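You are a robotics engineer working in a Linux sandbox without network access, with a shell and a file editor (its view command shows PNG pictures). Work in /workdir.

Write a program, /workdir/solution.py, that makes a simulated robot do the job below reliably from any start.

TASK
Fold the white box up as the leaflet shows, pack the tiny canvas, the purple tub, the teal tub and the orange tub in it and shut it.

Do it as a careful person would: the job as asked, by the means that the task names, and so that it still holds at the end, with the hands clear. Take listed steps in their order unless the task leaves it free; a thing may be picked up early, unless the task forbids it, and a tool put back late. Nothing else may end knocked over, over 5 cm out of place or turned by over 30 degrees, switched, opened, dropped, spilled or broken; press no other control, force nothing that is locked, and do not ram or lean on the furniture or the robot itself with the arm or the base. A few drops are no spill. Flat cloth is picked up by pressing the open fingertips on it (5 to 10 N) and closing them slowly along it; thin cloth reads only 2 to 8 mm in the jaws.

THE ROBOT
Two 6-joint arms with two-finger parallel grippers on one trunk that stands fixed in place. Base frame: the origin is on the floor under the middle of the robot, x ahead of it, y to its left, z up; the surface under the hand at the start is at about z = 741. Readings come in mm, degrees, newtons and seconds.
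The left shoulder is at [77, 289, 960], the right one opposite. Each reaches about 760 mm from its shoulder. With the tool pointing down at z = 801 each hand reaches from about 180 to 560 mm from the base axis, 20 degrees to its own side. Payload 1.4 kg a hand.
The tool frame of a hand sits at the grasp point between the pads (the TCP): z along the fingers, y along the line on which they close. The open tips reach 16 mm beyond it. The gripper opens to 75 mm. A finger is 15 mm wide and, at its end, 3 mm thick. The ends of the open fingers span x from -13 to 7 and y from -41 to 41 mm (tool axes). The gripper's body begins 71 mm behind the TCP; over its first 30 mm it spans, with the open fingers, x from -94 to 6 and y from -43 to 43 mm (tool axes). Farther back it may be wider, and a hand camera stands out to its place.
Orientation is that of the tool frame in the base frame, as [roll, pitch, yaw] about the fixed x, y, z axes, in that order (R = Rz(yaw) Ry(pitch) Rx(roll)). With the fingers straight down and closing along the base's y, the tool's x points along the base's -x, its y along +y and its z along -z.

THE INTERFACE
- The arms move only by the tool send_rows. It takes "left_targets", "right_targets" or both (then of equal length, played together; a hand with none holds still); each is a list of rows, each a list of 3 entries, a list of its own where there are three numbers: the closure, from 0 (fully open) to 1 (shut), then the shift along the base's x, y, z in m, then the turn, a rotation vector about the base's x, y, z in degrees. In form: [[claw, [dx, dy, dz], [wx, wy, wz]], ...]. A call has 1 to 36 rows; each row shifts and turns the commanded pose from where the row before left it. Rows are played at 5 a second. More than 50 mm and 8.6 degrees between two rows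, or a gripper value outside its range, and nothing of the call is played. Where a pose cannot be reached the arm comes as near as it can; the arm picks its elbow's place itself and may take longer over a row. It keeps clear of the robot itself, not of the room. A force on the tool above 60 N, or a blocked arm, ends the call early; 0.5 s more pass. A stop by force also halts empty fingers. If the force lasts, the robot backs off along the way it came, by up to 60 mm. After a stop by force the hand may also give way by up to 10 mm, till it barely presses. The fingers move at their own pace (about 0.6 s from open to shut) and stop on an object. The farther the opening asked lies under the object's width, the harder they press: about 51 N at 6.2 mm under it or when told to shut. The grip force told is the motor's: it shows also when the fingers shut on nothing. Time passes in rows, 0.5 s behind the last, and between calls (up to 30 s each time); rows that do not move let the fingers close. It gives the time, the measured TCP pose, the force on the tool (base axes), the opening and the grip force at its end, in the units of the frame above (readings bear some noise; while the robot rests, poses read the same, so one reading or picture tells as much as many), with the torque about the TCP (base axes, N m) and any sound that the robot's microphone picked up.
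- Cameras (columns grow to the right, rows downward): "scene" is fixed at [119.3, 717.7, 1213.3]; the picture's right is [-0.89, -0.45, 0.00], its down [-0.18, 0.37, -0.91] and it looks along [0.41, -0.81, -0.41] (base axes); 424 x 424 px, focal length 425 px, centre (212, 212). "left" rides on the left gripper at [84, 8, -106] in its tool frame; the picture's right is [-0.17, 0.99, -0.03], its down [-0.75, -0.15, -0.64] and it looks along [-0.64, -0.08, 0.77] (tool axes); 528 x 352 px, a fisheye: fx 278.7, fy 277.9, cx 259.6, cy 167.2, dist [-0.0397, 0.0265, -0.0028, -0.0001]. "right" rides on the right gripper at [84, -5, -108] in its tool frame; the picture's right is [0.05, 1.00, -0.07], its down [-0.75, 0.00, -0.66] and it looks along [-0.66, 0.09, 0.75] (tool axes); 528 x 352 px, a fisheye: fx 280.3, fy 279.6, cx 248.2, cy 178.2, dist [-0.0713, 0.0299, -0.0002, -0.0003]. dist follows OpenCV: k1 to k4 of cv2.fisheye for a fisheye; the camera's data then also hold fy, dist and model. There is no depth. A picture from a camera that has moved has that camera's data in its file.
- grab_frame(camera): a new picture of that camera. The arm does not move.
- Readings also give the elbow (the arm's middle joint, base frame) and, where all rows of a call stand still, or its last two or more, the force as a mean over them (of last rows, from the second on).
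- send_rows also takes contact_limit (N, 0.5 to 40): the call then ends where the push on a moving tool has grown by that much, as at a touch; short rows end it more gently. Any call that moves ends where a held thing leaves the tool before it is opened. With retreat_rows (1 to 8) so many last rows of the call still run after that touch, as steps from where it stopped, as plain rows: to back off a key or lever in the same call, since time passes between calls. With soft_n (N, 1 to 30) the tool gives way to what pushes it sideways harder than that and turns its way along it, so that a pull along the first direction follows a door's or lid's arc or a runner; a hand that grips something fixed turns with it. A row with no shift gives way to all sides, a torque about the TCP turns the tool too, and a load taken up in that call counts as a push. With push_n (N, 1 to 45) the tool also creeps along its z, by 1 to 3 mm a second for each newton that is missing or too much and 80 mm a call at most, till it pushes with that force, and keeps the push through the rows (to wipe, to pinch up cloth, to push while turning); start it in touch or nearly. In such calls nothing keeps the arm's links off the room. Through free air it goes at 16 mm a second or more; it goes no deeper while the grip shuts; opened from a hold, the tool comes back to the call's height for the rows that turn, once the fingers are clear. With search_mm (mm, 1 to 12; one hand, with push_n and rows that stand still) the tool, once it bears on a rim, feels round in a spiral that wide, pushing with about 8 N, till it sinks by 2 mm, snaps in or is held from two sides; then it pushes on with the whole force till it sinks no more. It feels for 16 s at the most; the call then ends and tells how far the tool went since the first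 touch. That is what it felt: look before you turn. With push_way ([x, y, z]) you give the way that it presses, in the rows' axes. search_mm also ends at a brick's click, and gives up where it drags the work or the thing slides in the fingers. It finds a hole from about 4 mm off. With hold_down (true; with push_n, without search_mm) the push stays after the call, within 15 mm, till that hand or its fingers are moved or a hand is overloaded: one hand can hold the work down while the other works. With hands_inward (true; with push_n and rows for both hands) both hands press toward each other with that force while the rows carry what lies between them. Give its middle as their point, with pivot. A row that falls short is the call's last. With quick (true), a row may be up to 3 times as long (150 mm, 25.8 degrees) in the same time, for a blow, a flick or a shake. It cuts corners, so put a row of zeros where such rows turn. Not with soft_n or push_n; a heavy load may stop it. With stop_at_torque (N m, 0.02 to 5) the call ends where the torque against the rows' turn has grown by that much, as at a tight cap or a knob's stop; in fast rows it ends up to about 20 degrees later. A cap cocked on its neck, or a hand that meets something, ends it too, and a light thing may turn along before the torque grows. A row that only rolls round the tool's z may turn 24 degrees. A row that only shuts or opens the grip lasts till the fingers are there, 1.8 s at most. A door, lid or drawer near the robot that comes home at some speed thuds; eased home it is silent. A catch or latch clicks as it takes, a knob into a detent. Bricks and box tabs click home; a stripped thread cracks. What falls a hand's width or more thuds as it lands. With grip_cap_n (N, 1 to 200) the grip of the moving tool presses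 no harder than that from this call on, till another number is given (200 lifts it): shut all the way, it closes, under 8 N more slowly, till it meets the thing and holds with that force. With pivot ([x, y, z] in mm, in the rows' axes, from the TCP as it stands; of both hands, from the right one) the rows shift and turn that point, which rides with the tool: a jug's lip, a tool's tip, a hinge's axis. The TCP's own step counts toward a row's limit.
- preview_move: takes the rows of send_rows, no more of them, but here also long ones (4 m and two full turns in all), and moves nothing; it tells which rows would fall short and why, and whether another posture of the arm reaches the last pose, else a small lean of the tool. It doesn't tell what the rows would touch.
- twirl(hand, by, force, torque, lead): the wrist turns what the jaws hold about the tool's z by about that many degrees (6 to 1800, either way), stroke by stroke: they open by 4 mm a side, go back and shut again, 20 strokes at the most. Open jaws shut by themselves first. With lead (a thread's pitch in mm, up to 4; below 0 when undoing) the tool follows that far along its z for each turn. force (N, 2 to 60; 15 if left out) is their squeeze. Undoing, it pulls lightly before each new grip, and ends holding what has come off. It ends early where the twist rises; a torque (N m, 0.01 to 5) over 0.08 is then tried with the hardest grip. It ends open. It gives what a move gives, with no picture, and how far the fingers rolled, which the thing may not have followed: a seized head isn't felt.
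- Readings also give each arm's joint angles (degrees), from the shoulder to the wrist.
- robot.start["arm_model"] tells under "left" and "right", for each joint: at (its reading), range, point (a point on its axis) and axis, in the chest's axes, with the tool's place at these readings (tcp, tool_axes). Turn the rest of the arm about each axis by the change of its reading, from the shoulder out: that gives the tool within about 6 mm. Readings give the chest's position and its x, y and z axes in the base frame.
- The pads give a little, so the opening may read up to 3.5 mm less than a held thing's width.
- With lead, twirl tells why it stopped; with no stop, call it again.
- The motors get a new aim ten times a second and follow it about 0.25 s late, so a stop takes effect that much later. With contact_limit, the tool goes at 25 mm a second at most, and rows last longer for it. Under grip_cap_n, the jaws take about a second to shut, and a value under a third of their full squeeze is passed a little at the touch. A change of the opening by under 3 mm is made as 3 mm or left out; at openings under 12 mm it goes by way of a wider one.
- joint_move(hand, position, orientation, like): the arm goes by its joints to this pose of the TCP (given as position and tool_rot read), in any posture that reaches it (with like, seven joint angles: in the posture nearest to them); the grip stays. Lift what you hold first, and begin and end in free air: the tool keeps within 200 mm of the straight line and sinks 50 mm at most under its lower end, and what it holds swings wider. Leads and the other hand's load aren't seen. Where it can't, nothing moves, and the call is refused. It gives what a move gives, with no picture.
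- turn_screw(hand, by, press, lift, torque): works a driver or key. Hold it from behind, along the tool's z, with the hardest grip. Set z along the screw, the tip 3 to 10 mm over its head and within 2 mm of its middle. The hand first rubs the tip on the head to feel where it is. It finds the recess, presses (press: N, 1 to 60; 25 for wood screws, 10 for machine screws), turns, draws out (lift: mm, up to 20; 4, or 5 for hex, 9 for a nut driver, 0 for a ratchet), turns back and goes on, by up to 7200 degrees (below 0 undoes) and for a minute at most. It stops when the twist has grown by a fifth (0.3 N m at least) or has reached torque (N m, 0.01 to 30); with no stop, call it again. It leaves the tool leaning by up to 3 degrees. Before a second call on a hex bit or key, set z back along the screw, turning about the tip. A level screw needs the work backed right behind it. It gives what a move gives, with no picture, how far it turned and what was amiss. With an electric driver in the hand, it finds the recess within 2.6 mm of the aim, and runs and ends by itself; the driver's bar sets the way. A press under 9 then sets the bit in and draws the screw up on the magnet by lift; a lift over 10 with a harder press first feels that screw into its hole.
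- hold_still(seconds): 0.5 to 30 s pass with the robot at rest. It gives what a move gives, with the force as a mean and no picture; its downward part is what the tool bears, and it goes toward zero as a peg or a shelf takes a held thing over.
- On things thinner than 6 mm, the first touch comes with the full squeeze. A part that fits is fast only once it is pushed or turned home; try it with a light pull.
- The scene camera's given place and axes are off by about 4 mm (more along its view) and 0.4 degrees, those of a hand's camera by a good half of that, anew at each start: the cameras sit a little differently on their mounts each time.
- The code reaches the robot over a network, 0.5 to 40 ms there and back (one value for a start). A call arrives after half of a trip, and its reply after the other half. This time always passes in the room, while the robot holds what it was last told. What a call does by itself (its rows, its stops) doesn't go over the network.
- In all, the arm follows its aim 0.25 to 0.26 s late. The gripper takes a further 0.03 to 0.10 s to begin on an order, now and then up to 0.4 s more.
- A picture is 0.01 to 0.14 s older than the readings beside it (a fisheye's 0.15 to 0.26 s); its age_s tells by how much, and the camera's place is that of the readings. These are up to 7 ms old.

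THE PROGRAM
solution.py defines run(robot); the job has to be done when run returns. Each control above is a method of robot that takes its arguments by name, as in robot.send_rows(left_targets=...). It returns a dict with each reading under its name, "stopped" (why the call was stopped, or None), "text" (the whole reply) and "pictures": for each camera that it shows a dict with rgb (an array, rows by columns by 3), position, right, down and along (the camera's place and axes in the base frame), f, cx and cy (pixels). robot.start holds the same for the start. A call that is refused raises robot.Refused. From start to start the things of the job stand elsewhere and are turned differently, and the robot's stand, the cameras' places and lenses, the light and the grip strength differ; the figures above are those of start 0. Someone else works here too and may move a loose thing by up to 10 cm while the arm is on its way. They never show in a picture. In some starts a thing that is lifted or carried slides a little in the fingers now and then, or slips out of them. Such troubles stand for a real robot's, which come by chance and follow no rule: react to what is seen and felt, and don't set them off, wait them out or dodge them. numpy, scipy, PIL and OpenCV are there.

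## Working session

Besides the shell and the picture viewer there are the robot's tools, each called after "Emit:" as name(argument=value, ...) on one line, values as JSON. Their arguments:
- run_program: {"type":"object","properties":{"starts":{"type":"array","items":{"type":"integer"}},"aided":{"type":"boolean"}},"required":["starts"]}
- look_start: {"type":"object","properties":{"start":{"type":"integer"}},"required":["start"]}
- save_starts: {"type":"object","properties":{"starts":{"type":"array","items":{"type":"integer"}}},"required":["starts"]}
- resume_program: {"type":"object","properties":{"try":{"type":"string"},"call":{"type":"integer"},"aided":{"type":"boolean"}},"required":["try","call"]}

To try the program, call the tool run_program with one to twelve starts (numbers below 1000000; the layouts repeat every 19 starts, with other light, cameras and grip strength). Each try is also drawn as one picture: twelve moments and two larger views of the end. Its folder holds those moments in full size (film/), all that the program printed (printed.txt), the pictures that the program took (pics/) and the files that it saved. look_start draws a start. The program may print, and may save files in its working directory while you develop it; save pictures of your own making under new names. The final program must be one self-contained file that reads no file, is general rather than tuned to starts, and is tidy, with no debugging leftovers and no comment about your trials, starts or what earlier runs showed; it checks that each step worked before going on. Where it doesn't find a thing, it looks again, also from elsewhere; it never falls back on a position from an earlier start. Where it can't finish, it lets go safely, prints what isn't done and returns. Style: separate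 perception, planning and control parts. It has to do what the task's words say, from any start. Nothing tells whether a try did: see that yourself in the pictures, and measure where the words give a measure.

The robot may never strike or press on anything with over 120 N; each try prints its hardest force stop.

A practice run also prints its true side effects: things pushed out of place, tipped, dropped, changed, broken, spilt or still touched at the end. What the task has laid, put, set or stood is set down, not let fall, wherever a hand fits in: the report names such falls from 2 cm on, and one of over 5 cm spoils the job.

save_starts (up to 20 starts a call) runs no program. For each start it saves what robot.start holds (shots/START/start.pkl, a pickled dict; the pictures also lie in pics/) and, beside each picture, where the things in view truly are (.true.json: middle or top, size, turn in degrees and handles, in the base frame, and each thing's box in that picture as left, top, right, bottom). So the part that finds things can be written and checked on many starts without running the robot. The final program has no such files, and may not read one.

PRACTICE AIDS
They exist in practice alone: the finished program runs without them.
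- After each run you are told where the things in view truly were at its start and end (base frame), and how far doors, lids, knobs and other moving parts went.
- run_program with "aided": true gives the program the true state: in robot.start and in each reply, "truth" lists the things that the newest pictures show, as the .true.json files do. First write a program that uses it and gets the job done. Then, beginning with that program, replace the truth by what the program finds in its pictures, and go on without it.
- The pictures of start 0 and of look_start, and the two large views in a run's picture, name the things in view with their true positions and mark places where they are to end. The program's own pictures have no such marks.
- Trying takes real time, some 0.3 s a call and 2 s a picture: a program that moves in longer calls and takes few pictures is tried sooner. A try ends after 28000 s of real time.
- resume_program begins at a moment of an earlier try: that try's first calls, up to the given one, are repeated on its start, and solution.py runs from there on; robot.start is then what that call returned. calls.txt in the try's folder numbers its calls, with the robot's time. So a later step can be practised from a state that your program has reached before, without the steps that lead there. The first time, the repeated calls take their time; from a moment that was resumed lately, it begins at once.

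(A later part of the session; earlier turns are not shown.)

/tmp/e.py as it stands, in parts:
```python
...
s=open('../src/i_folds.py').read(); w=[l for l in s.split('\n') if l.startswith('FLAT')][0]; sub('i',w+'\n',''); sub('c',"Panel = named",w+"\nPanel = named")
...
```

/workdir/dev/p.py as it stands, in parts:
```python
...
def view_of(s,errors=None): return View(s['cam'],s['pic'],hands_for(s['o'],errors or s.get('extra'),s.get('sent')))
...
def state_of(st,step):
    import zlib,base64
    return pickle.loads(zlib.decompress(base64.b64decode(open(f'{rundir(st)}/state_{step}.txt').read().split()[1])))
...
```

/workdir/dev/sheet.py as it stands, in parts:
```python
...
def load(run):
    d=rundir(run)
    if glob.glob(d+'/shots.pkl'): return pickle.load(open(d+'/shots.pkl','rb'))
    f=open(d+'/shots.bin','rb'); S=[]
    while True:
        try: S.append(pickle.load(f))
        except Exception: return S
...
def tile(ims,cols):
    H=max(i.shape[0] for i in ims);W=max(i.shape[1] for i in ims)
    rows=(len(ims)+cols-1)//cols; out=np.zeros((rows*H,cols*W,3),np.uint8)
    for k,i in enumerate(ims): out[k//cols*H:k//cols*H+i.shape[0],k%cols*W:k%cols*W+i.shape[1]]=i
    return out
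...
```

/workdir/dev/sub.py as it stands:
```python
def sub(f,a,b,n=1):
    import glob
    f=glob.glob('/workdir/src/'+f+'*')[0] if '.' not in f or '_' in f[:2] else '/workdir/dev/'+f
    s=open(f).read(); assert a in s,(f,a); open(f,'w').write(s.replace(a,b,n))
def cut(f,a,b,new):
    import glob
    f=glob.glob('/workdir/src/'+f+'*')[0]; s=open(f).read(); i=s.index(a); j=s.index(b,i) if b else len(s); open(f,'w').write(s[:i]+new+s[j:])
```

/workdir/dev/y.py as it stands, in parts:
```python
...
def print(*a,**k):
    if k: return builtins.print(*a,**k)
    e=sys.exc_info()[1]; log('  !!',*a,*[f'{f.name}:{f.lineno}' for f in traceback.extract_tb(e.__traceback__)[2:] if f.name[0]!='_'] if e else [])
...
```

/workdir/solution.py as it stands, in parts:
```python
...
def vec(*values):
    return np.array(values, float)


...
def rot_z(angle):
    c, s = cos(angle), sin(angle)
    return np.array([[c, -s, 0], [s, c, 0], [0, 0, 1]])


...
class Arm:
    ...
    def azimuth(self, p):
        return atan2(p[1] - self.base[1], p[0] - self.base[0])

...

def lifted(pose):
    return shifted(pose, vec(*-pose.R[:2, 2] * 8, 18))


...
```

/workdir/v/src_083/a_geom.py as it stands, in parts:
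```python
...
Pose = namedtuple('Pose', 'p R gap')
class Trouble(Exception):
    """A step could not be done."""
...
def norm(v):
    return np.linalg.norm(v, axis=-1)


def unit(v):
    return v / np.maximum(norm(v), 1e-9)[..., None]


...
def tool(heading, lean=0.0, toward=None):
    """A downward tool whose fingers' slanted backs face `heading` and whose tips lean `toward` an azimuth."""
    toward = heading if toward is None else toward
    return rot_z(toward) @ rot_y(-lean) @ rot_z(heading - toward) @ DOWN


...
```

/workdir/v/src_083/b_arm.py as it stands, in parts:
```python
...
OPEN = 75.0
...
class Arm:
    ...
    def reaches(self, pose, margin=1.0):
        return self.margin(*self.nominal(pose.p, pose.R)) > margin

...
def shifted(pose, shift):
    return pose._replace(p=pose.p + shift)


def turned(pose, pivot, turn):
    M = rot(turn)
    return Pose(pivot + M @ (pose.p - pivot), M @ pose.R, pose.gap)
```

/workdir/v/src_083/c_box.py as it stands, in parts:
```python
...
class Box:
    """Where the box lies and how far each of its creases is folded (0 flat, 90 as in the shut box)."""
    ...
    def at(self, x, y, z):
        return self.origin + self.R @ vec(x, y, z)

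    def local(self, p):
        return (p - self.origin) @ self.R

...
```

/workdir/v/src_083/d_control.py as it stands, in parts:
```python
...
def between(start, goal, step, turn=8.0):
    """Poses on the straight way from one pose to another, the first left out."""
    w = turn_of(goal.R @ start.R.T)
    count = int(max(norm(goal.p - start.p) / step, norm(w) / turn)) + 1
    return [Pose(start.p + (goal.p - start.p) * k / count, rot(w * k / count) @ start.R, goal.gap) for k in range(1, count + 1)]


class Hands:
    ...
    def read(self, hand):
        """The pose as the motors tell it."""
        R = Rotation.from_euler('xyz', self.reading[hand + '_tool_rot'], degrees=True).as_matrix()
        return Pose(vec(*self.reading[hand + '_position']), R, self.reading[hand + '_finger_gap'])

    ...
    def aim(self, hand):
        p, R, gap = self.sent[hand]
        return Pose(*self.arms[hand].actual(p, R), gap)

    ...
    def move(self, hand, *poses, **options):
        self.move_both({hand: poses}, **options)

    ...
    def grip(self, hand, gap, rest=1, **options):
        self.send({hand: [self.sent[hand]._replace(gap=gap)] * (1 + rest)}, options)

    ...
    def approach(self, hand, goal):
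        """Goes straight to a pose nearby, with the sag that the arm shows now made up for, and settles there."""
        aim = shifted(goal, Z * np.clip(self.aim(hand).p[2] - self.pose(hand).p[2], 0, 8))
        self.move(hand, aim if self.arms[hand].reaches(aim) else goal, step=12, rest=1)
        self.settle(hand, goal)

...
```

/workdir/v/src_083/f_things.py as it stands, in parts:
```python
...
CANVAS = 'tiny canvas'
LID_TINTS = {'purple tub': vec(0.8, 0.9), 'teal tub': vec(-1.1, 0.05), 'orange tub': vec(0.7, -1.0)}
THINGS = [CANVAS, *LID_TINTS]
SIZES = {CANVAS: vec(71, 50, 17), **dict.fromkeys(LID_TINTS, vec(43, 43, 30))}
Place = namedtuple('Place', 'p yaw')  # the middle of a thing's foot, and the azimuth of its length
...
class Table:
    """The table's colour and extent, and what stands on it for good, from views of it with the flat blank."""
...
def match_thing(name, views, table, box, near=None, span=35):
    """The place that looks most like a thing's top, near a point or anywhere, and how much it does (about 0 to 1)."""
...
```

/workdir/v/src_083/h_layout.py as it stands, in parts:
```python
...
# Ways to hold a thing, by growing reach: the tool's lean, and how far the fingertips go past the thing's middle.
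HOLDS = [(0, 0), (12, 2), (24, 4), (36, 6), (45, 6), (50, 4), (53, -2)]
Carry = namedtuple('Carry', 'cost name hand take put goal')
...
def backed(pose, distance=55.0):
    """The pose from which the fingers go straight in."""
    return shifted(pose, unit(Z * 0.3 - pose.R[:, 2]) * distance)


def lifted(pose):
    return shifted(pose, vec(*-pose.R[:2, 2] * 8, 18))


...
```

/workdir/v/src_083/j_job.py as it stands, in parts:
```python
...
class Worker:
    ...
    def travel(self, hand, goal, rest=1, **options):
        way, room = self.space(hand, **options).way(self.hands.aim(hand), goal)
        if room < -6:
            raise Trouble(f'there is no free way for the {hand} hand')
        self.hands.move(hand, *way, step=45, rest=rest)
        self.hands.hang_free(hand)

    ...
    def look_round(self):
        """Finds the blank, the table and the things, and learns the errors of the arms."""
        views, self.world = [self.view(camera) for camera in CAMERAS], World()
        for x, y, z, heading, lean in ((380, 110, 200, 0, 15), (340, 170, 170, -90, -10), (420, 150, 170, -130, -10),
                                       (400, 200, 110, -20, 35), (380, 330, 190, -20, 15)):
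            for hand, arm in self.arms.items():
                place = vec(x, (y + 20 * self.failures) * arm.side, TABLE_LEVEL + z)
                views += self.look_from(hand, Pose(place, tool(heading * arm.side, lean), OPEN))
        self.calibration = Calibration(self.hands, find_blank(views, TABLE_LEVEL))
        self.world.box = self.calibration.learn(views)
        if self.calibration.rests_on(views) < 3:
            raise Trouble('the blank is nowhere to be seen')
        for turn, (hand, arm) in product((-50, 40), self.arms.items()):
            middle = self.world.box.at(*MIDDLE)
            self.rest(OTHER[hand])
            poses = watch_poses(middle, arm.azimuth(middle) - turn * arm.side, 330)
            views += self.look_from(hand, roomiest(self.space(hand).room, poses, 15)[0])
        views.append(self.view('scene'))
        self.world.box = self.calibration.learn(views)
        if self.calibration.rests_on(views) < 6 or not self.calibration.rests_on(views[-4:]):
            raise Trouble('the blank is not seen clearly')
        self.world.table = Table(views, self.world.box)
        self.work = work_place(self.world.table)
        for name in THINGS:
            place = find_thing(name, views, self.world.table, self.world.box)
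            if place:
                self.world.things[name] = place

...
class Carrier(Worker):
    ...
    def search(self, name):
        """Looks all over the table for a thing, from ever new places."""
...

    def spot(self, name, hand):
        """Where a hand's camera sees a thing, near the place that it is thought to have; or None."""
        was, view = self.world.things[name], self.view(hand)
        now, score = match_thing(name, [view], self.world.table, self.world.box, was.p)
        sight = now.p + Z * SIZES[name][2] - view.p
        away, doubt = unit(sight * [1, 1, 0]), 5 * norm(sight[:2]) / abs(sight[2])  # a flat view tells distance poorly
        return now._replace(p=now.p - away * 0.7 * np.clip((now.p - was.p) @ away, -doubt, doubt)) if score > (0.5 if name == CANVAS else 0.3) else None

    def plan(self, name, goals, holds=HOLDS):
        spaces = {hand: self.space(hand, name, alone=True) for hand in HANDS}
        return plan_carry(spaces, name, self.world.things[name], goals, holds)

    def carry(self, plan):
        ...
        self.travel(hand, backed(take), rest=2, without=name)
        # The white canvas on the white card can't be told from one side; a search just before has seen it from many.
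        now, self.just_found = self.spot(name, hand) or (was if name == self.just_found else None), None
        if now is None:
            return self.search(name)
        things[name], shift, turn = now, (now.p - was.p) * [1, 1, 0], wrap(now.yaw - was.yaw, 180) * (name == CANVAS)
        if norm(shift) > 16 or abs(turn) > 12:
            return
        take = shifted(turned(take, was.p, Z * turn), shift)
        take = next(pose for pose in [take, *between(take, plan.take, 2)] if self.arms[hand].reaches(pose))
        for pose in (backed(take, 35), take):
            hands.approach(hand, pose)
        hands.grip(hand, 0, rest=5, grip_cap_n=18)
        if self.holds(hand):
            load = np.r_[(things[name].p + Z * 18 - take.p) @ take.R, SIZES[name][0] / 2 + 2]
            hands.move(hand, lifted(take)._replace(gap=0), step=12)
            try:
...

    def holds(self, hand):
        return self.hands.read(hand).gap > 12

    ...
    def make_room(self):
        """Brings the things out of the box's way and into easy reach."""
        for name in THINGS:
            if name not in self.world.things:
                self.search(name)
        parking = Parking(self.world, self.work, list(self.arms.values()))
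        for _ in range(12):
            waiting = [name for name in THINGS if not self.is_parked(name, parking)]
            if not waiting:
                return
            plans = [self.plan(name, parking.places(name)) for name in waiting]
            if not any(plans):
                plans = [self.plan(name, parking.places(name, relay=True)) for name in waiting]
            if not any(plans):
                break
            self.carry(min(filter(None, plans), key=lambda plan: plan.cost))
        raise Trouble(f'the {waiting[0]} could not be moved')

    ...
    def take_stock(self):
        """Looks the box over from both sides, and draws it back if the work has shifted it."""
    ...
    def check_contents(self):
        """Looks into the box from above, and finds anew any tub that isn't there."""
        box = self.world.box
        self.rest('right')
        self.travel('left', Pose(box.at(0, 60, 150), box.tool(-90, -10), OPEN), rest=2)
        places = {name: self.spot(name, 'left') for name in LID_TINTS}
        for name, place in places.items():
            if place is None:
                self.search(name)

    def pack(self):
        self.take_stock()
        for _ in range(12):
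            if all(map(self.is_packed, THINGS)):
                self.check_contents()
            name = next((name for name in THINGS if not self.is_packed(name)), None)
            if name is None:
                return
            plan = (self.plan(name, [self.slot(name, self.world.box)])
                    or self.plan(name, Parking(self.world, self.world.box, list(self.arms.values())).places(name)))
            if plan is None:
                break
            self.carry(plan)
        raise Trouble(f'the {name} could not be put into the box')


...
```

```bash
cd /workdir/dev && ./py <<'E'
ims=[]
for d in sorted(glob.glob('../runs/08[1-3]_*')):
    st=d[8:].replace('_start',':')
    try: D=state_of(st,'shut')
    except Exception: continue
    S=load(st); T=Table.__new__(Table); T.__dict__=D['table']; box=Box(*D['box'])
    key=next(k for k,v in S[0].items() if isinstance(v,str) and '/' in v)
    c=[s for s in S if 'check_contents' in s[key]][-1]; v=view_of(c); was=Place(*D['things'][CANVAS])
    now,sc=match_thing(CANVAS,[v],T,box,was.p)
    empty=[view_of(s) for s in S if 'raise_back' in s[key]][:1]
    _,s0=match_thing(CANVAS,[v],T,box,box.at(-70,60,0),5); _,s1=match_thing(CANVAS,empty,T,box,was.p)
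    print(st,f'{sc:.2f}',np.round(box.local(now.p)[:2]).astype(int),f'none {s0:.2f} {s1:.2f}',end=' | ')
    if sc<0.5: ims.append(v.rgb[::-1,::-1,::-1][60:300,120:400])
cv2.imwrite('../v/s.png',tile(ims[:8],4))
E
```

```text
081:40 1.01 [ 22 -25] none 0.15 0.16 | 081:43 0.84 [ 23 -31] none 0.11 0.19 | 081:45 0.77 [ 23 -33] none 0.10 0.24 | 081:51 0.66 [ 11 -22] none 0.13 0.24 | 081:53 1.14 [ 22 -28] none 0.16 0.27 | 081:57 0.63 [  7 -30] none 0.16 0.21 | 081:58 0.66 [ 16 -29] none 0.11 0.26 | 081:59 0.61 [ 14 -30] none 0.12 0.20 | 081:64 0.60 [  8 -32] none 0.13 0.24 | 082:35 1.14 [ 26 -31] none 0.09 0.25 | 082:36 1.07 [ 27 -28] none 0.07 0.26 | 082:43 0.62 [ 25 -32] none 0.12 0.21 | 082:53 1.13 [ 23 -28] none 0.18 0.18 | 083:40 0.47 [ -4 -49] none 0.12 0.17 | 083:41 0.62 [ 21 -30] none 0.11 0.27 | 083:48 1.11 [ 22 -30] none 0.12 0.23 | 083:54 1.01 [ 25 -29] none 0.09 0.25 | 083:59 0.57 [ 11 -31] none 0.14 0.20 | 083:60 1.15 [ 24 -28] none 0.08 0.24 | 083:61 1.15 [ 23 -31] none 0.05 0.20 | 083:62 0.59 [ 21 -33] none 0.06 0.21 | 083:63 0.63 [ 12 -27] none 0.07 0.28 | 083:65 0.64 [ 14 -30] none 0.11 0.28 | 
```

View /workdir/v/s.png

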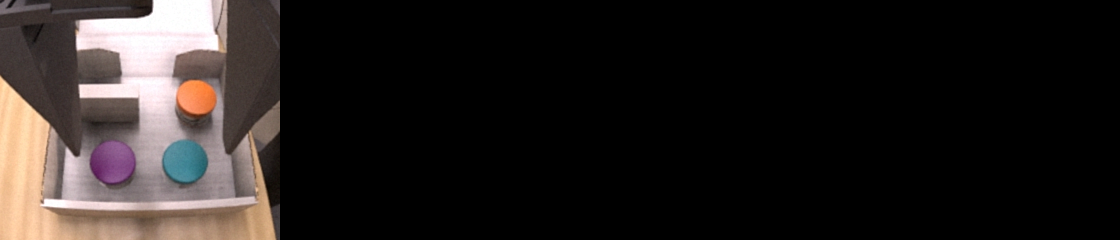

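```bash
cd /workdir/dev && python3 - <<'E'
from sub import *
cut('j_','    def spot(self, name, hand):','    def plan(self','''    def find_missing(self):
        for name in THINGS:
            if name not in self.world.things:
                self.search(name)

    def spot(self, name, hand):
        """Where a hand's camera sees a thing, near the place that it is thought to have; or None."""
        was, view = self.world.things[name], self.view(hand)
        now, score = match_thing(name, [view], self.world.table, self.world.box, was.p)
        if score < (0.42 if name == CANVAS else 0.3):
            return None
        sight = now.p + Z * SIZES[name][2] - view.p
        away, doubt = unit(sight * [1, 1, 0]), 10 * norm(sight[:2]) / abs(sight[2])  # a flat view tells distance poorly
        return now._replace(p=now.p - away * np.clip((now.p - was.p) @ away, -doubt, doubt) / (1 + (24 / doubt) ** 2))

''')
cut('j_','        take = shifted(turned(take, was.p, Z * turn), shift)','    def holds(self','''        wanted = shifted(turned(take, was.p, Z * turn), shift)
        take = next(pose for pose in [wanted, *between(wanted, take, 2)] if self.arms[hand].reaches(pose))
        if abs((take.p - wanted.p) @ take.R[:, 1]) > 3:  # a finger would come down on the thing
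            return
        for pose in (backed(take, 35), take):
            hands.approach(hand, pose)
        hands.grip(hand, 0, rest=5, grip_cap_n=18)
        if self.holds(hand):
            load = np.r_[(things[name].p + Z * 18 - take.p) @ take.R, SIZES[name][0] / 2 + 2]
            hands.move(hand, lifted(take)._replace(gap=0), step=12)
            try:
                self.travel(hand, shifted(put, Z * 16)._replace(gap=0), without=name, load=load)
            except Trouble:
                put, goal = take, things[name]
                self.travel(hand, shifted(put, Z * 16)._replace(gap=0), without=name, load=load)
        arrived = self.holds(hand)
        for z in (8, 0) if arrived else ():
            hands.approach(hand, shifted(put, Z * z)._replace(gap=0))
            arrived, things[name] = self.holds(hand), goal
        self.release(name, hand)
        now = self.spot(name, hand)
        if now is None and not arrived:
            return self.search(name)
        things[name] = now or goal

    def release(self, name, hand):
        """Opens the fingers and backs them off. A thing that clings to one is felt, set down again and wiped off."""
        hands = self.hands
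        down = hands.aim(hand)._replace(gap=min(hands.read(hand).gap + 14, OPEN))
        for wipe in (0, 8, 11, 14):
            hands.grip(hand, down.gap, grip_cap_n=200)
            if wipe:
                hands.move(hand, shifted(down, -Z * wipe), step=4, rest=1)
            hands.move(hand, backed(down, 1.3 * SIZES[name][2]), step=25)
            hands.grip(hand, 0, rest=5, grip_cap_n=10)
            if not self.holds(hand):
                break
            hands.move(hand, down._replace(gap=0), step=12)
        hands.grip(hand, down.gap, grip_cap_n=200)
        hands.move(hand, backed(down, 70), step=25)
        hands.grip(hand, OPEN)

''')
sub('j_','''        for name in THINGS:
            if name not in self.world.things:
                self.search(name)
        parking =''','''        self.find_missing()
        parking =''')
sub('j_','''        raise Trouble(f'the {waiting[0]} could not be moved')''','''        del self.world.things[waiting[0]]  # its place may have been misjudged
        raise Trouble(f'the {waiting[0]} could not be moved')''')
sub('j_','''        self.take_stock()
        for _ in range(12):
            if all(map''','''        self.take_stock()
        self.find_missing()
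        for _ in range(12):
            if all(map''')
sub('j_','''        raise Trouble(f'the {name} could not be put into the box')''','''        del self.world.things[name]
        raise Trouble(f'the {name} could not be put into the box')''')
sub('j_',"finds anew any tub that isn't there","finds anew any thing that isn't there")
sub('j_',"Pose(box.at(0, 60, 150), box.tool(-90, -10), OPEN)","Pose(box.at(5, 60, 150), box.tool(-90, -10), OPEN)")
sub('j_',"for name in LID_TINTS}","for name in THINGS}")
sub('h_',"(50, 4), (53, -2)]","(50, 4), (53, -2), (53, -9)]")
E
sed -n '/def carry/,/wanted = /p' ../src/j_job.py; grep -n "gap" dry3.py | cut -c1-220
```

```text
    def carry(self, plan):
        """Picks a thing up and sets it down. If it has gone or slips, finds it anew and leaves it at that."""
        _, name, hand, take, put, goal = plan
        hands, things, was = self.hands, self.world.things, self.world.things[name]
        self.rest(OTHER[hand])
        self.travel(hand, backed(take), rest=2, without=name)
        # The white canvas on the white card can't be told from one side; a search just before has seen it from many.
        now, self.just_found = self.spot(name, hand) or (was if name == self.just_found else None), None
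        if now is None:
            return self.search(name)
        things[name], shift, turn = now, (now.p - was.p) * [1, 1, 0], wrap(now.yaw - was.yaw, 180) * (name == CANVAS)
        if norm(shift) > 16 or abs(turn) > 12:
            return
        wanted = shifted(turned(take, was.p, Z * turn), shift)
12:            C=[s.H.arms[h].capsules(s.S[h]) for h in HANDS]; w=min(w,capsule_gap(*C)); bd=min(bd,*map(body_gap,C))
13:        if w<3 or bd<3: print('call',s.n,'arm gap %.0f'%w,'body %.0f'%bd,s.S['left'].p,s.S['right'].p,[f.name for f in traceback.extract_stack()][3:-5])
14:        for h in HANDS: s.o[h+'_position']=list(s.S[h].p); s.o[h+'_tool_rot']=list(Rotation.from_matrix(s.S[h].R).as_euler('xyz',degrees=True)); s.o[h+'_finger_gap']=max(s.S[h].gap,1)
```

```bash
cd /workdir/dev && sed -n 1648p ../runs/083_start40/solution.py; python3 - <<'E'
from sub import *
sub('j_','backed(down, 1.3 * SIZES[name][2])','backed(down, SIZES[name][2] + 12)')
E
./tr 83 40 575 590 | cut -c1-90
```

```text
            hands.move(hand, lifted(take)._replace(gap=0), step=12)
#575 let_go r 245,-313,8 235,-247,8 g64.3/64 f0 F-1,0,0 
#576 let_go r 243,-313,68 233,-246,68 g64.3/64 f0 F5,1,-1 
#577 travel l -45,176,178 32,178,178 g74.5/75 f0 F-2,0,-1 
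#578 travel r 43,-304,180 -35,-305,180 g75.0/75 f0 F1,0,0 
#582 travel l -45,176,178 32,177,178 g74.5/75 f0 F-1,0,0 
#583 travel r 41,-305,179 -36,-306,180 g75.0/75 f0 F1,0,0 
#587 travel l -39,281,150 -14,354,149 g74.5/75 f0 F1,0,0 
#588 travel r 236,-316,62 225,-250,62 g64.0/64 f0 F-3,0,0 
#590 approach r 232,-310,42 221,-244,42 g64.0/64 f0 F0,0,0 
```

```bash
cd /workdir/dev && grep -n "lifted(" ../src/*.py y.py n.py | cut -c1-140; python3 - <<'E'
from sub import *
sub('h_','''def lifted(pose):
    return shifted(pose, vec(*-pose.R[:2, 2] * 8, 18))''','''def lifted(arm, pose):
    """A pose just off the table, and a little nearer to the shoulder so that it stays in reach."""
    return shifted(pose, rot_z(arm.azimuth(pose.p)) @ vec(-6, 0, 18))''')
sub('j_','lifted(take)','lifted(self.arms[hand], take)')
E
./dr | cut -c1-200 | grep -ci "!!\|ERR\|GAVE"; cat /tmp/a.txt /tmp/b.txt | grep -o "END #[0-9]*" | tr '\n' ' '; ./fin && cp ../solution.py ../v/solution_089.py; cat > S <<'E'
#!/bin/bash
for d in ../runs/$1_start*; do echo "${d##*start}: $(cut -c1-110 $d/printed.txt | tr '\n' '|')"; done
E
chmod +x S
```

```text
../src/h_layout.py:83:def lifted(pose):
../src/j_job.py:179:            hands.move(hand, lifted(take)._replace(gap=0), step=12)
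0
END #486 END #483 END #424 END #486 END #455 END #466 END #482 END #486 END #490 END #513 END #486 END #459 unused ['__init__'] lines 2232 longest 150
```

```bash
cd /workdir/dev && grep -n -o ".\{0,40\}holds.\{0,60\}" dry3.py y.py n.py
```

```text
(no output)
```

Emit:
run_program(starts=[78,79,80,81,82,83,84,85,86,87,88,90])

```text
start 78: the program ran to its end; ended at 1110 s after 647 calls; force stops 0; side effects: none; picture: runs/089_start78/film.png
truly, at the start (base frame, mm): white box middle [409.0, 265.0, 750.0], turned -171.0 degrees; tiny canvas middle [602.0, -67.0, 758.0], turned -103.0 degrees; white box inside top [409.0, 264.0, 751.0], turned -171.0 degrees; purple tub middle [611.0, 159.0, 765.0], turned -58.0 degrees; teal tub middle [610.0, 218.0, 765.0], turned -6.0 degrees; orange tub middle [647.0, 41.0, 765.0], turned 143.0 degrees; white box right side middle [298.0, 248.0, 750.0], turned to -0.0 degrees (shut 90.0, open 0.0); white box right front ear middle [282.0, 354.0, 750.0], turned to -0.0 degrees (shut 90.0, open 0.0); white box right back ear middle [314.0, 144.0, 750.0], turned to 0.0 degrees (shut 90.0, open 0.0); white box front wall middle [393.0, 370.0, 750.0], turned to -0.0 degrees (shut 90.0, open 0.0); white box back wall middle [424.0, 160.0, 750.0], turned to -0.0 degrees (shut 90.0, open 0.0); white box wall top middle [388.0, 398.0, 750.0], turned to -0.0 degrees (shut 90.0, open 0.0); white box inner wall middle [384.0, 425.0, 750.0], turned to -0.0 degrees (shut 90.0, open 0.0); white box right lid wing middle [338.0, 41.0, 750.0], turned to 0.0 degrees (shut 90.0, open 0.0); white box left side middle [519.0, 282.0, 750.0], turned to -0.0 degrees (shut 90.0, open 0.0); white box lid middle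 [440.0, 60.0, 750.0], turned to 0.0 degrees (shut 90.0, open 0.0)
truly, at the end (base frame, mm): white box wall top middle [381.0, 146.0, 803.0], turned to 83.8 degrees (shut 90.0, open 0.0); white box back wall middle [378.0, -11.0, 777.0], turned to 90.0 degrees (shut 90.0, open 0.0); white box front wall middle [381.0, 149.0, 777.0], turned to 89.5 degrees (shut 90.0, open 0.0); white box inner wall middle [381.0, 144.0, 777.0], turned to 95.4 degrees (shut 90.0, open 0.0); white box lid middle [379.0, 65.0, 799.0], turned to 92.3 degrees (shut 90.0, open 0.0); white box left side middle [466.0, 67.0, 777.0], turned to 89.4 degrees (shut 90.0, open 0.0); white box right side middle [293.0, 71.0, 777.0], turned to 89.6 degrees (shut 90.0, open 0.0); leaflet middle [810.0, -50.0, 882.0], turned -86.0 degrees
truly, parts that move: white box right side turns from 90 (shut) to 0 (open) degrees: -0 at the start, -0 to 154.8 on the way, 89.6 at the end; white box right front ear turns from 90 (shut) to 0 (open) degrees: -0 at the start, -36.5 to 157.8 on the way, 89.6 at the end; white box right back ear turns from 90 (shut) to 0 (open) degrees: 0 at the start, -37.2 to 163.3 on the way, 90.1 at the end; white box front wall turns from 90 (shut) to 0 (open) degrees: -0 at the start, -1.6 to 90.5 on the way, 89.5 at the end; white box back wall turns from 90 (shut) to 0 (open) degrees: -0 at the start, -1.8 to 90.5 on the way, 90 at the end; white box wall top turns from 90 (shut) to 0 (open) degrees: -0 at the start, -0.1 to 87.8 on the way, 83.8 at the end; white box inner wall turns from 90 (shut) to 0 (open) degrees: -0 at the start, -0 to 131.3 on the way, 95.4 at the end; white box right lid wing turns from 90 (shut) to 0 (open) degrees: 0 at the start, 0 to 165.4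 on the way, 90.2 at the end
The box is folded, packed and shut.

start 79: the program ran to its end; ended at 1287 s after 732 calls; force stops 1, the hardest at 70 N; side effects: none; picture: runs/089_start79/film.png
truly, at the start (base frame, mm): white box middle [322.0, -57.0, 735.0], turned -162.0 degrees; tiny canvas middle [544.0, -168.0, 742.0], turned 15.0 degrees; white box inside top [322.0, -58.0, 736.0], turned -162.0 degrees; purple tub middle [587.0, 81.0, 750.0], turned -107.0 degrees; teal tub middle [559.0, 154.0, 750.0], turned 160.0 degrees; orange tub middle [515.0, -113.0, 750.0], turned 165.0 degrees; white box back wall middle [354.0, -157.0, 735.0], turned to -0.0 degrees (shut 90.0, open 0.0); white box lid middle [385.0, -254.0, 735.0], turned to 0.0 degrees (shut 90.0, open 0.0); white box right back ear middle [247.0, -191.0, 735.0], turned to 0.0 degrees (shut 90.0, open 0.0); white box right lid wing middle [288.0, -289.0, 735.0], turned to 0.0 degrees (shut 90.0, open 0.0); white box left back ear middle [460.0, -123.0, 735.0], turned to 0.0 degrees (shut 90.0, open 0.0); white box left lid wing middle [484.0, -227.0, 735.0], turned to 0.0 degrees (shut 90.0, open 0.0); white box right side middle [215.0, -91.0, 735.0], turned to -0.0 degrees (shut 90.0, open 0.0); white box left side middle [429.0, -22.0, 735.0], turned to -0.0 degrees (shut 90.0, open 0.0); white box lid flap middle [415.0, -348.0, 735.0], turned to 0.0 degrees (shut 90.0, open 0.0); white box front wall middle [290.0, 44.0, 735.0], turned to -0.0 degrees (shut 90.0, open 0.0)
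truly, at the end (base frame, mm): white box wall top middle [374.0, 142.0, 787.0], turned to 84.0 degrees (shut 90.0, open 0.0); white box back wall middle [375.0, -16.0, 761.0], turned to 87.7 degrees (shut 90.0, open 0.0); white box front wall middle [374.0, 144.0, 761.0], turned to 89.5 degrees (shut 90.0, open 0.0); white box inner wall middle [374.0, 139.0, 762.0], turned to 95.1 degrees (shut 90.0, open 0.0); white box lid middle [375.0, 59.0, 786.0], turned to 93.0 degrees (shut 90.0, open 0.0); white box right lid wing middle [292.0, 62.0, 765.0], turned to 88.3 degrees (shut 90.0, open 0.0); white box right side middle [288.0, 64.0, 761.0], turned to 89.5 degrees (shut 90.0, open 0.0); white box left side middle [461.0, 65.0, 761.0], turned to 89.4 degrees (shut 90.0, open 0.0); leaflet middle [723.0, -160.0, 866.0], turned -87.0 degrees
truly, parts that move: white box back wall turns from 90 (shut) to 0 (open) degrees: -0 at the start, -5.6 to 90.5 on the way, 87.7 at the end; white box lid turns from 90 (shut) to 0 (open) degrees: 0 at the start, -51.8 to 93.2 on the way, 93 at the end; white box right back ear turns from 90 (shut) to 0 (open) degrees: 0 at the start, -30.5 to 164.5 on the way, 89.5 at the end; white box right lid wing turns from 90 (shut) to 0 (open) degrees: 0 at the start, 0 to 155.2 on the way, 88.3 at the end; white box left back ear turns from 90 (shut) to 0 (open) degrees: 0 at the start, -30 to 153.1 on the way, 89.9 at the end; white box left lid wing turns from 90 (shut) to 0 (open) degrees: 0 at the start, 0 to 149.9 on the way, 88 at the end; white box right side turns from 90 (shut) to 0 (open) degrees: -0 at the start, -0 to 154.1 on the way, 89.5 at the end; white box left side turns from 90 (shut) to 0 (open) degrees: -0 at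 the start, -0 to 154.4 on the way, 89.4 at the end
fold lid flaps: a move ended early: stopped in row 12 (right hand): the force on the tool passed its limit at 70 N (the readings are from after the stop); the commanded pose is now the measured one
The box is folded, packed and shut.

start 80: the program ran to its end; ended at 648 s after 303 calls; force stops 0; side effects: none; picture: runs/089_start80/film.png
truly, at the start (base frame, mm): white box middle [393.0, 187.0, 742.0], turned -146.0 degrees; tiny canvas middle [573.0, -70.0, 751.0], turned -168.0 degrees; white box inside top [393.0, 186.0, 743.0], turned -146.0 degrees; purple tub middle [584.0, 173.0, 756.0], turned -88.0 degrees; teal tub middle [567.0, -187.0, 755.0], turned 27.0 degrees; orange tub middle [576.0, 96.0, 757.0], turned 100.0 degrees; white box front wall middle [333.0, 274.0, 742.0], turned to -0.0 degrees (shut 90.0, open 0.0); white box wall top middle [317.0, 298.0, 742.0], turned to -0.0 degrees (shut 90.0, open 0.0); white box right front ear middle [240.0, 212.0, 742.0], turned to -0.0 degrees (shut 90.0, open 0.0); white box inner wall middle [301.0, 321.0, 742.0], turned to -0.0 degrees (shut 90.0, open 0.0); white box right side middle [300.0, 124.0, 742.0], turned to -0.0 degrees (shut 90.0, open 0.0); white box right back ear middle [360.0, 37.0, 742.0], turned to 0.0 degrees (shut 90.0, open 0.0); white box left front ear middle [425.0, 338.0, 742.0], turned to 0.0 degrees (shut 90.0, open 0.0); white box right lid wing middle [427.0, -45.0, 742.0], turned to 0.0 degrees (shut 90.0, open 0.0); white box left side middle [485.0, 250.0, 742.0], turned to -0.0 degrees (shut 90.0, open 0.0); white box back wall middle [452.0, 100.0, 742.0], turned to -0.0 degrees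 (shut 90.0, open 0.0)
truly, at the end (base frame, mm): white box middle [393.0, 187.0, 742.0], turned -146.0 degrees; tiny canvas middle [573.0, -70.0, 751.0], turned -168.0 degrees; white box inside top [393.0, 186.0, 743.0], turned -146.0 degrees; purple tub middle [584.0, 173.0, 756.0], turned -88.0 degrees; teal tub middle [567.0, -187.0, 755.0], turned 27.0 degrees; orange tub middle [576.0, 96.0, 757.0], turned 100.0 degrees; white box inner wall middle [301.0, 321.0, 742.0], turned to -0.0 degrees (shut 90.0, open 0.0); white box wall top middle [317.0, 298.0, 742.0], turned to -0.0 degrees (shut 90.0, open 0.0); white box left front ear middle [425.0, 338.0, 742.0], turned to 0.0 degrees (shut 90.0, open 0.0); white box front wall middle [333.0, 274.0, 742.0], turned to -0.0 degrees (shut 90.0, open 0.0); white box right front ear middle [240.0, 212.0, 742.0], turned to -0.0 degrees (shut 90.0, open 0.0); white box left side middle [485.0, 250.0, 742.0], turned to -0.0 degrees (shut 90.0, open 0.0); white box left back ear middle [544.0, 164.0, 742.0], turned to -0.0 degrees (shut 90.0, open 0.0); white box back wall middle [452.0, 100.0, 742.0], turned to -0.0 degrees (shut 90.0, open 0.0); square post middle [410.0, -722.0, 751.0], turned 98.0 degrees; square post middle [470.0, -714.0, 751.0], turned 98.0 degrees
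truly, parts that move: white box front wall turns from 90 (shut) to 0 (open) degrees: -0 at the start, -0 to -0 on the way, -0 at the end; white box wall top turns from 90 (shut) to 0 (open) degrees: -0 at the start, -0 to -0 on the way, -0 at the end; white box right front ear turns from 90 (shut) to 0 (open) degrees: -0 at the start, -0 to -0 on the way, -0 at the end; white box inner wall turns from 90 (shut) to 0 (open) degrees: -0 at the start, -0 to -0 on the way, -0 at the end; white box right side turns from 90 (shut) to 0 (open) degrees: -0 at the start, -0 to -0 on the way, -0 at the end; white box right back ear turns from 90 (shut) to 0 (open) degrees: 0 at the start, 0 to 0 on the way, 0 at the end; white box left front ear turns from 90 (shut) to 0 (open) degrees: 0 at the start, 0 to 0 on the way, 0 at the end; white box right lid wing turns from 90 (shut) to 0 (open) degrees: 0 at the start, 0 to 0 on the way, 0 at the end
make room: the orange tub is nowhere to be seen
make room: the orange tub is nowhere to be seen
make room: the orange tub is nowhere to be seen
make room: the orange tub is nowhere to be seen
make room: the orange tub is nowhere to be seen
make room: the orange tub is nowhere to be seen
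Not done: make room, fetch blank, calibrate, fold sides, fold back ears, fold front ears, fold front, fold lid flaps, raise back, pack, shut

start 81: the program ran to its end; ended at 1195 s after 695 calls; force stops 0; side effects: none; picture: runs/089_start81/film.png
truly, at the start (base frame, mm): white box middle [395.0, 99.0, 734.0], turned -165.0 degrees; tiny canvas middle [591.0, -110.0, 743.0], turned -126.0 degrees; white box inside top [395.0, 98.0, 735.0], turned -165.0 degrees; purple tub middle [626.0, 175.0, 749.0], turned 56.0 degrees; teal tub middle [604.0, 59.0, 749.0], turned 13.0 degrees; orange tub middle [513.0, 269.0, 749.0], turned -127.0 degrees; white box wall top middle [360.0, 228.0, 734.0], turned to -0.0 degrees (shut 90.0, open 0.0); white box inner wall middle [353.0, 255.0, 734.0], turned to -0.0 degrees (shut 90.0, open 0.0); white box front wall middle [367.0, 201.0, 734.0], turned to -0.0 degrees (shut 90.0, open 0.0); white box right front ear middle [259.0, 173.0, 734.0], turned to -0.0 degrees (shut 90.0, open 0.0); white box left front ear middle [475.0, 230.0, 734.0], turned to -0.0 degrees (shut 90.0, open 0.0); white box right side middle [286.0, 70.0, 734.0], turned to -0.0 degrees (shut 90.0, open 0.0); white box left side middle [503.0, 128.0, 734.0], turned to 0.0 degrees (shut 90.0, open 0.0); square post middle [372.0, -757.0, 742.0], turned 93.0 degrees; square post middle [432.0, -754.0, 742.0], turned 93.0 degrees; white box lid flap middle [474.0, -196.0, 734.0], turned to 0.0 degrees (shut 90.0, open 0.0)
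truly, at the end (base frame, mm): white box wall top middle [407.0, 173.0, 786.0], turned to 84.1 degrees (shut 90.0, open 0.0); white box front wall middle [407.0, 175.0, 760.0], turned to 89.5 degrees (shut 90.0, open 0.0); white box lid flap middle [407.0, 167.0, 765.0], turned to 87.9 degrees (shut 90.0, open 0.0); white box back wall middle [411.0, 15.0, 760.0], turned to 87.7 degrees (shut 90.0, open 0.0); white box lid middle [409.0, 90.0, 786.0], turned to 91.9 degrees (shut 90.0, open 0.0); white box right lid wing middle [326.0, 92.0, 766.0], turned to 90.2 degrees (shut 90.0, open 0.0); white box left side middle [495.0, 98.0, 760.0], turned to 89.9 degrees (shut 90.0, open 0.0); white box right side middle [323.0, 93.0, 760.0], turned to 89.9 degrees (shut 90.0, open 0.0); leaflet middle [801.0, -84.0, 865.0], turned -87.0 degrees
truly, parts that move: white box wall top turns from 90 (shut) to 0 (open) degrees: -0 at the start, -0 to 89.8 on the way, 84.1 at the end; white box inner wall turns from 90 (shut) to 0 (open) degrees: -0 at the start, -0.1 to 134.6 on the way, 95 at the end; white box front wall turns from 90 (shut) to 0 (open) degrees: -0 at the start, -1 to 90.5 on the way, 89.5 at the end; white box right front ear turns from 90 (shut) to 0 (open) degrees: -0 at the start, -19.1 to 156.2 on the way, 89.6 at the end; white box left front ear turns from 90 (shut) to 0 (open) degrees: -0 at the start, -15.4 to 153.4 on the way, 89.6 at the end; white box right side turns from 90 (shut) to 0 (open) degrees: -0 at the start, -0 to 151.5 on the way, 89.9 at the end; white box left side turns from 90 (shut) to 0 (open) degrees: 0 at the start, 0 to 150.4 on the way, 89.9 at the end; white box lid flap turns from 90 (shut) to 0 (open) degrees: 0 at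 the start, 0 to 122.8 on the way, 87.9 at the end
The box is folded, packed and shut.

start 82: the program ran to its end; ended at 1115 s after 631 calls; force stops 0; side effects: none; picture: runs/089_start82/film.png
truly, at the start (base frame, mm): white box middle [365.0, -76.0, 747.0], turned 172.0 degrees; tiny canvas middle [556.0, -198.0, 754.0], turned -31.0 degrees; white box inside top [365.0, -77.0, 748.0], turned 172.0 degrees; purple tub middle [516.0, 184.0, 761.0], turned -143.0 degrees; teal tub middle [606.0, 21.0, 761.0], turned -43.0 degrees; orange tub middle [535.0, -259.0, 761.0], turned -116.0 degrees; white box inner wall middle [386.0, 85.0, 747.0], turned to -0.0 degrees (shut 90.0, open 0.0); white box right front ear middle [268.0, 44.0, 747.0], turned to -0.0 degrees (shut 90.0, open 0.0); white box wall top middle [382.0, 57.0, 747.0], turned to -0.0 degrees (shut 90.0, open 0.0); white box front wall middle [379.0, 29.0, 747.0], turned to -0.0 degrees (shut 90.0, open 0.0); white box right side middle [254.0, -61.0, 747.0], turned to -0.0 degrees (shut 90.0, open 0.0); white box lid flap middle [324.0, -379.0, 747.0], turned to 0.0 degrees (shut 90.0, open 0.0); white box left front ear middle [489.0, 15.0, 747.0], turned to -0.0 degrees (shut 90.0, open 0.0); square post middle [374.0, -785.0, 756.0], turned 68.0 degrees; white box left side middle [476.0, -91.0, 747.0], turned to -0.0 degrees (shut 90.0, open 0.0); white box right back ear middle [240.0, -165.0, 747.0], turned to 0.0 degrees (shut 90.0, open 0.0)
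truly, at the end (base frame, mm): white box wall top middle [370.0, 150.0, 799.0], turned to 84.1 degrees (shut 90.0, open 0.0); white box front wall middle [369.0, 152.0, 773.0], turned to 89.5 degrees (shut 90.0, open 0.0); white box inner wall middle [370.0, 147.0, 774.0], turned to 95.1 degrees (shut 90.0, open 0.0); white box back wall middle [379.0, -7.0, 773.0], turned to 90.1 degrees (shut 90.0, open 0.0); white box lid middle [374.0, 69.0, 796.0], turned to 92.2 degrees (shut 90.0, open 0.0); white box left side middle [460.0, 77.0, 773.0], turned to 89.4 degrees (shut 90.0, open 0.0); white box right side middle [288.0, 67.0, 773.0], turned to 89.4 degrees (shut 90.0, open 0.0); leaflet middle [781.0, -110.0, 878.0], turned -92.0 degrees
truly, parts that move: white box inner wall turns from 90 (shut) to 0 (open) degrees: -0 at the start, -0.1 to 128.5 on the way, 95.1 at the end; white box right front ear turns from 90 (shut) to 0 (open) degrees: -0 at the start, -28.2 to 158 on the way, 89.6 at the end; white box wall top turns from 90 (shut) to 0 (open) degrees: -0 at the start, -0 to 88 on the way, 84.1 at the end; white box front wall turns from 90 (shut) to 0 (open) degrees: -0 at the start, -1.6 to 90.5 on the way, 89.5 at the end; white box right side turns from 90 (shut) to 0 (open) degrees: -0 at the start, -0 to 153.1 on the way, 89.4 at the end; white box lid flap turns from 90 (shut) to 0 (open) degrees: 0 at the start, 0 to 120.2 on the way, 88.1 at the end; white box left front ear turns from 90 (shut) to 0 (open) degrees: -0 at the start, -30.9 to 148.3 on the way, 89.6 at the end; white box left side turns from 90 (shut) to 0 (open) degrees: -0 at the start, -0 to 153.7 on the way, 89.4 at the end
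The box is folded, packed and shut.

start 83: the program ran to its end; ended at 1186 s after 673 calls; force stops 0; side effects: none; picture: runs/089_start83/film.png
truly, at the start (base frame, mm): white box middle [257.0, -149.0, 743.0], turned 143.0 degrees; tiny canvas middle [497.0, -185.0, 751.0], turned 129.0 degrees; white box inside top [257.0, -150.0, 744.0], turned 143.0 degrees; purple tub middle [473.0, 0.0, 756.0], turned -131.0 degrees; teal tub middle [590.0, 111.0, 756.0], turned -110.0 degrees; orange tub middle [528.0, 29.0, 756.0], turned -56.0 degrees; white box left side middle [347.0, -217.0, 743.0], turned to -0.0 degrees (shut 90.0, open 0.0); white box left front ear middle [411.0, -132.0, 743.0], turned to -0.0 degrees (shut 90.0, open 0.0); white box front wall middle [321.0, -65.0, 743.0], turned to -0.0 degrees (shut 90.0, open 0.0); white box left back ear middle [283.0, -300.0, 743.0], turned to 0.0 degrees (shut 90.0, open 0.0); white box wall top middle [338.0, -42.0, 743.0], turned to -0.0 degrees (shut 90.0, open 0.0); white box back wall middle [194.0, -234.0, 743.0], turned to -0.0 degrees (shut 90.0, open 0.0); white box inner wall middle [355.0, -20.0, 743.0], turned to -0.0 degrees (shut 90.0, open 0.0); white box right side middle [168.0, -82.0, 743.0], turned to -0.0 degrees (shut 90.0, open 0.0); white box right front ear middle [233.0, 3.0, 743.0], turned to -0.0 degrees (shut 90.0, open 0.0); white box left lid wing middle [212.0, -380.0, 743.0], turned to 0.0 degrees (shut 90.0, open 0.0)
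truly, at the end (base frame, mm): white box wall top middle [365.0, 156.0, 795.0], turned to 85.2 degrees (shut 90.0, open 0.0); white box front wall middle [365.0, 159.0, 769.0], turned to 89.5 degrees (shut 90.0, open 0.0); white box inner wall middle [365.0, 153.0, 770.0], turned to 94.0 degrees (shut 90.0, open 0.0); white box back wall middle [363.0, -2.0, 769.0], turned to 88.1 degrees (shut 90.0, open 0.0); white box lid middle [364.0, 73.0, 792.0], turned to 94.1 degrees (shut 90.0, open 0.0); white box right side middle [278.0, 80.0, 769.0], turned to 89.8 degrees (shut 90.0, open 0.0); white box left side middle [450.0, 78.0, 769.0], turned to 89.5 degrees (shut 90.0, open 0.0); leaflet middle [675.0, -235.0, 874.0], turned -102.0 degrees
truly, parts that move: white box left side turns from 90 (shut) to 0 (open) degrees: -0 at the start, -0 to 155.8 on the way, 89.5 at the end; white box left front ear turns from 90 (shut) to 0 (open) degrees: -0 at the start, -36.6 to 144 on the way, 89.6 at the end; white box front wall turns from 90 (shut) to 0 (open) degrees: -0 at the start, -2 to 90.5 on the way, 89.5 at the end; white box left back ear turns from 90 (shut) to 0 (open) degrees: 0 at the start, -37.2 to 154.4 on the way, 90 at the end; white box wall top turns from 90 (shut) to 0 (open) degrees: -0 at the start, -0.1 to 89.5 on the way, 85.2 at the end; white box back wall turns from 90 (shut) to 0 (open) degrees: -0 at the start, -7.7 to 90.5 on the way, 88.1 at the end; white box inner wall turns from 90 (shut) to 0 (open) degrees: -0 at the start, -0 to 125.8 on the way, 94 at the end; white box right side turns from 90 (shut) to 0 (open) degrees: -0 at the start, -0 to 154.7 on the way, 89.8 at the end
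The box is folded, packed and shut.

start 84: the program ran to its end; ended at 1544 s after 896 calls; force stops 0; side effects: none; picture: runs/089_start84/film.png
truly, at the start (base frame, mm): white box middle [306.0, 62.0, 751.0], turned 168.0 degrees; tiny canvas middle [420.0, -264.0, 759.0], turned 92.0 degrees; white box inside top [306.0, 61.0, 752.0], turned 168.0 degrees; purple tub middle [499.0, 192.0, 766.0], turned -124.0 degrees; teal tub middle [501.0, -29.0, 766.0], turned 29.0 degrees; orange tub middle [496.0, 48.0, 766.0], turned 53.0 degrees; white box front wall middle [328.0, 165.0, 751.0], turned to -0.0 degrees (shut 90.0, open 0.0); white box wall top middle [334.0, 193.0, 751.0], turned to -0.0 degrees (shut 90.0, open 0.0); white box inner wall middle [340.0, 221.0, 751.0], turned to -0.0 degrees (shut 90.0, open 0.0); white box right front ear middle [219.0, 190.0, 751.0], turned to -0.0 degrees (shut 90.0, open 0.0); white box left front ear middle [438.0, 143.0, 751.0], turned to -0.0 degrees (shut 90.0, open 0.0); white box right side middle [196.0, 85.0, 751.0], turned to -0.0 degrees (shut 90.0, open 0.0); white box left side middle [416.0, 39.0, 751.0], turned to -0.0 degrees (shut 90.0, open 0.0); white box back wall middle [284.0, -41.0, 751.0], turned to -0.0 degrees (shut 90.0, open 0.0); white box lid middle [263.0, -141.0, 751.0], turned to 0.0 degrees (shut 90.0, open 0.0); white box right back ear middle [175.0, -17.0, 751.0], turned to 0.0 degrees (shut 90.0, open 0.0)
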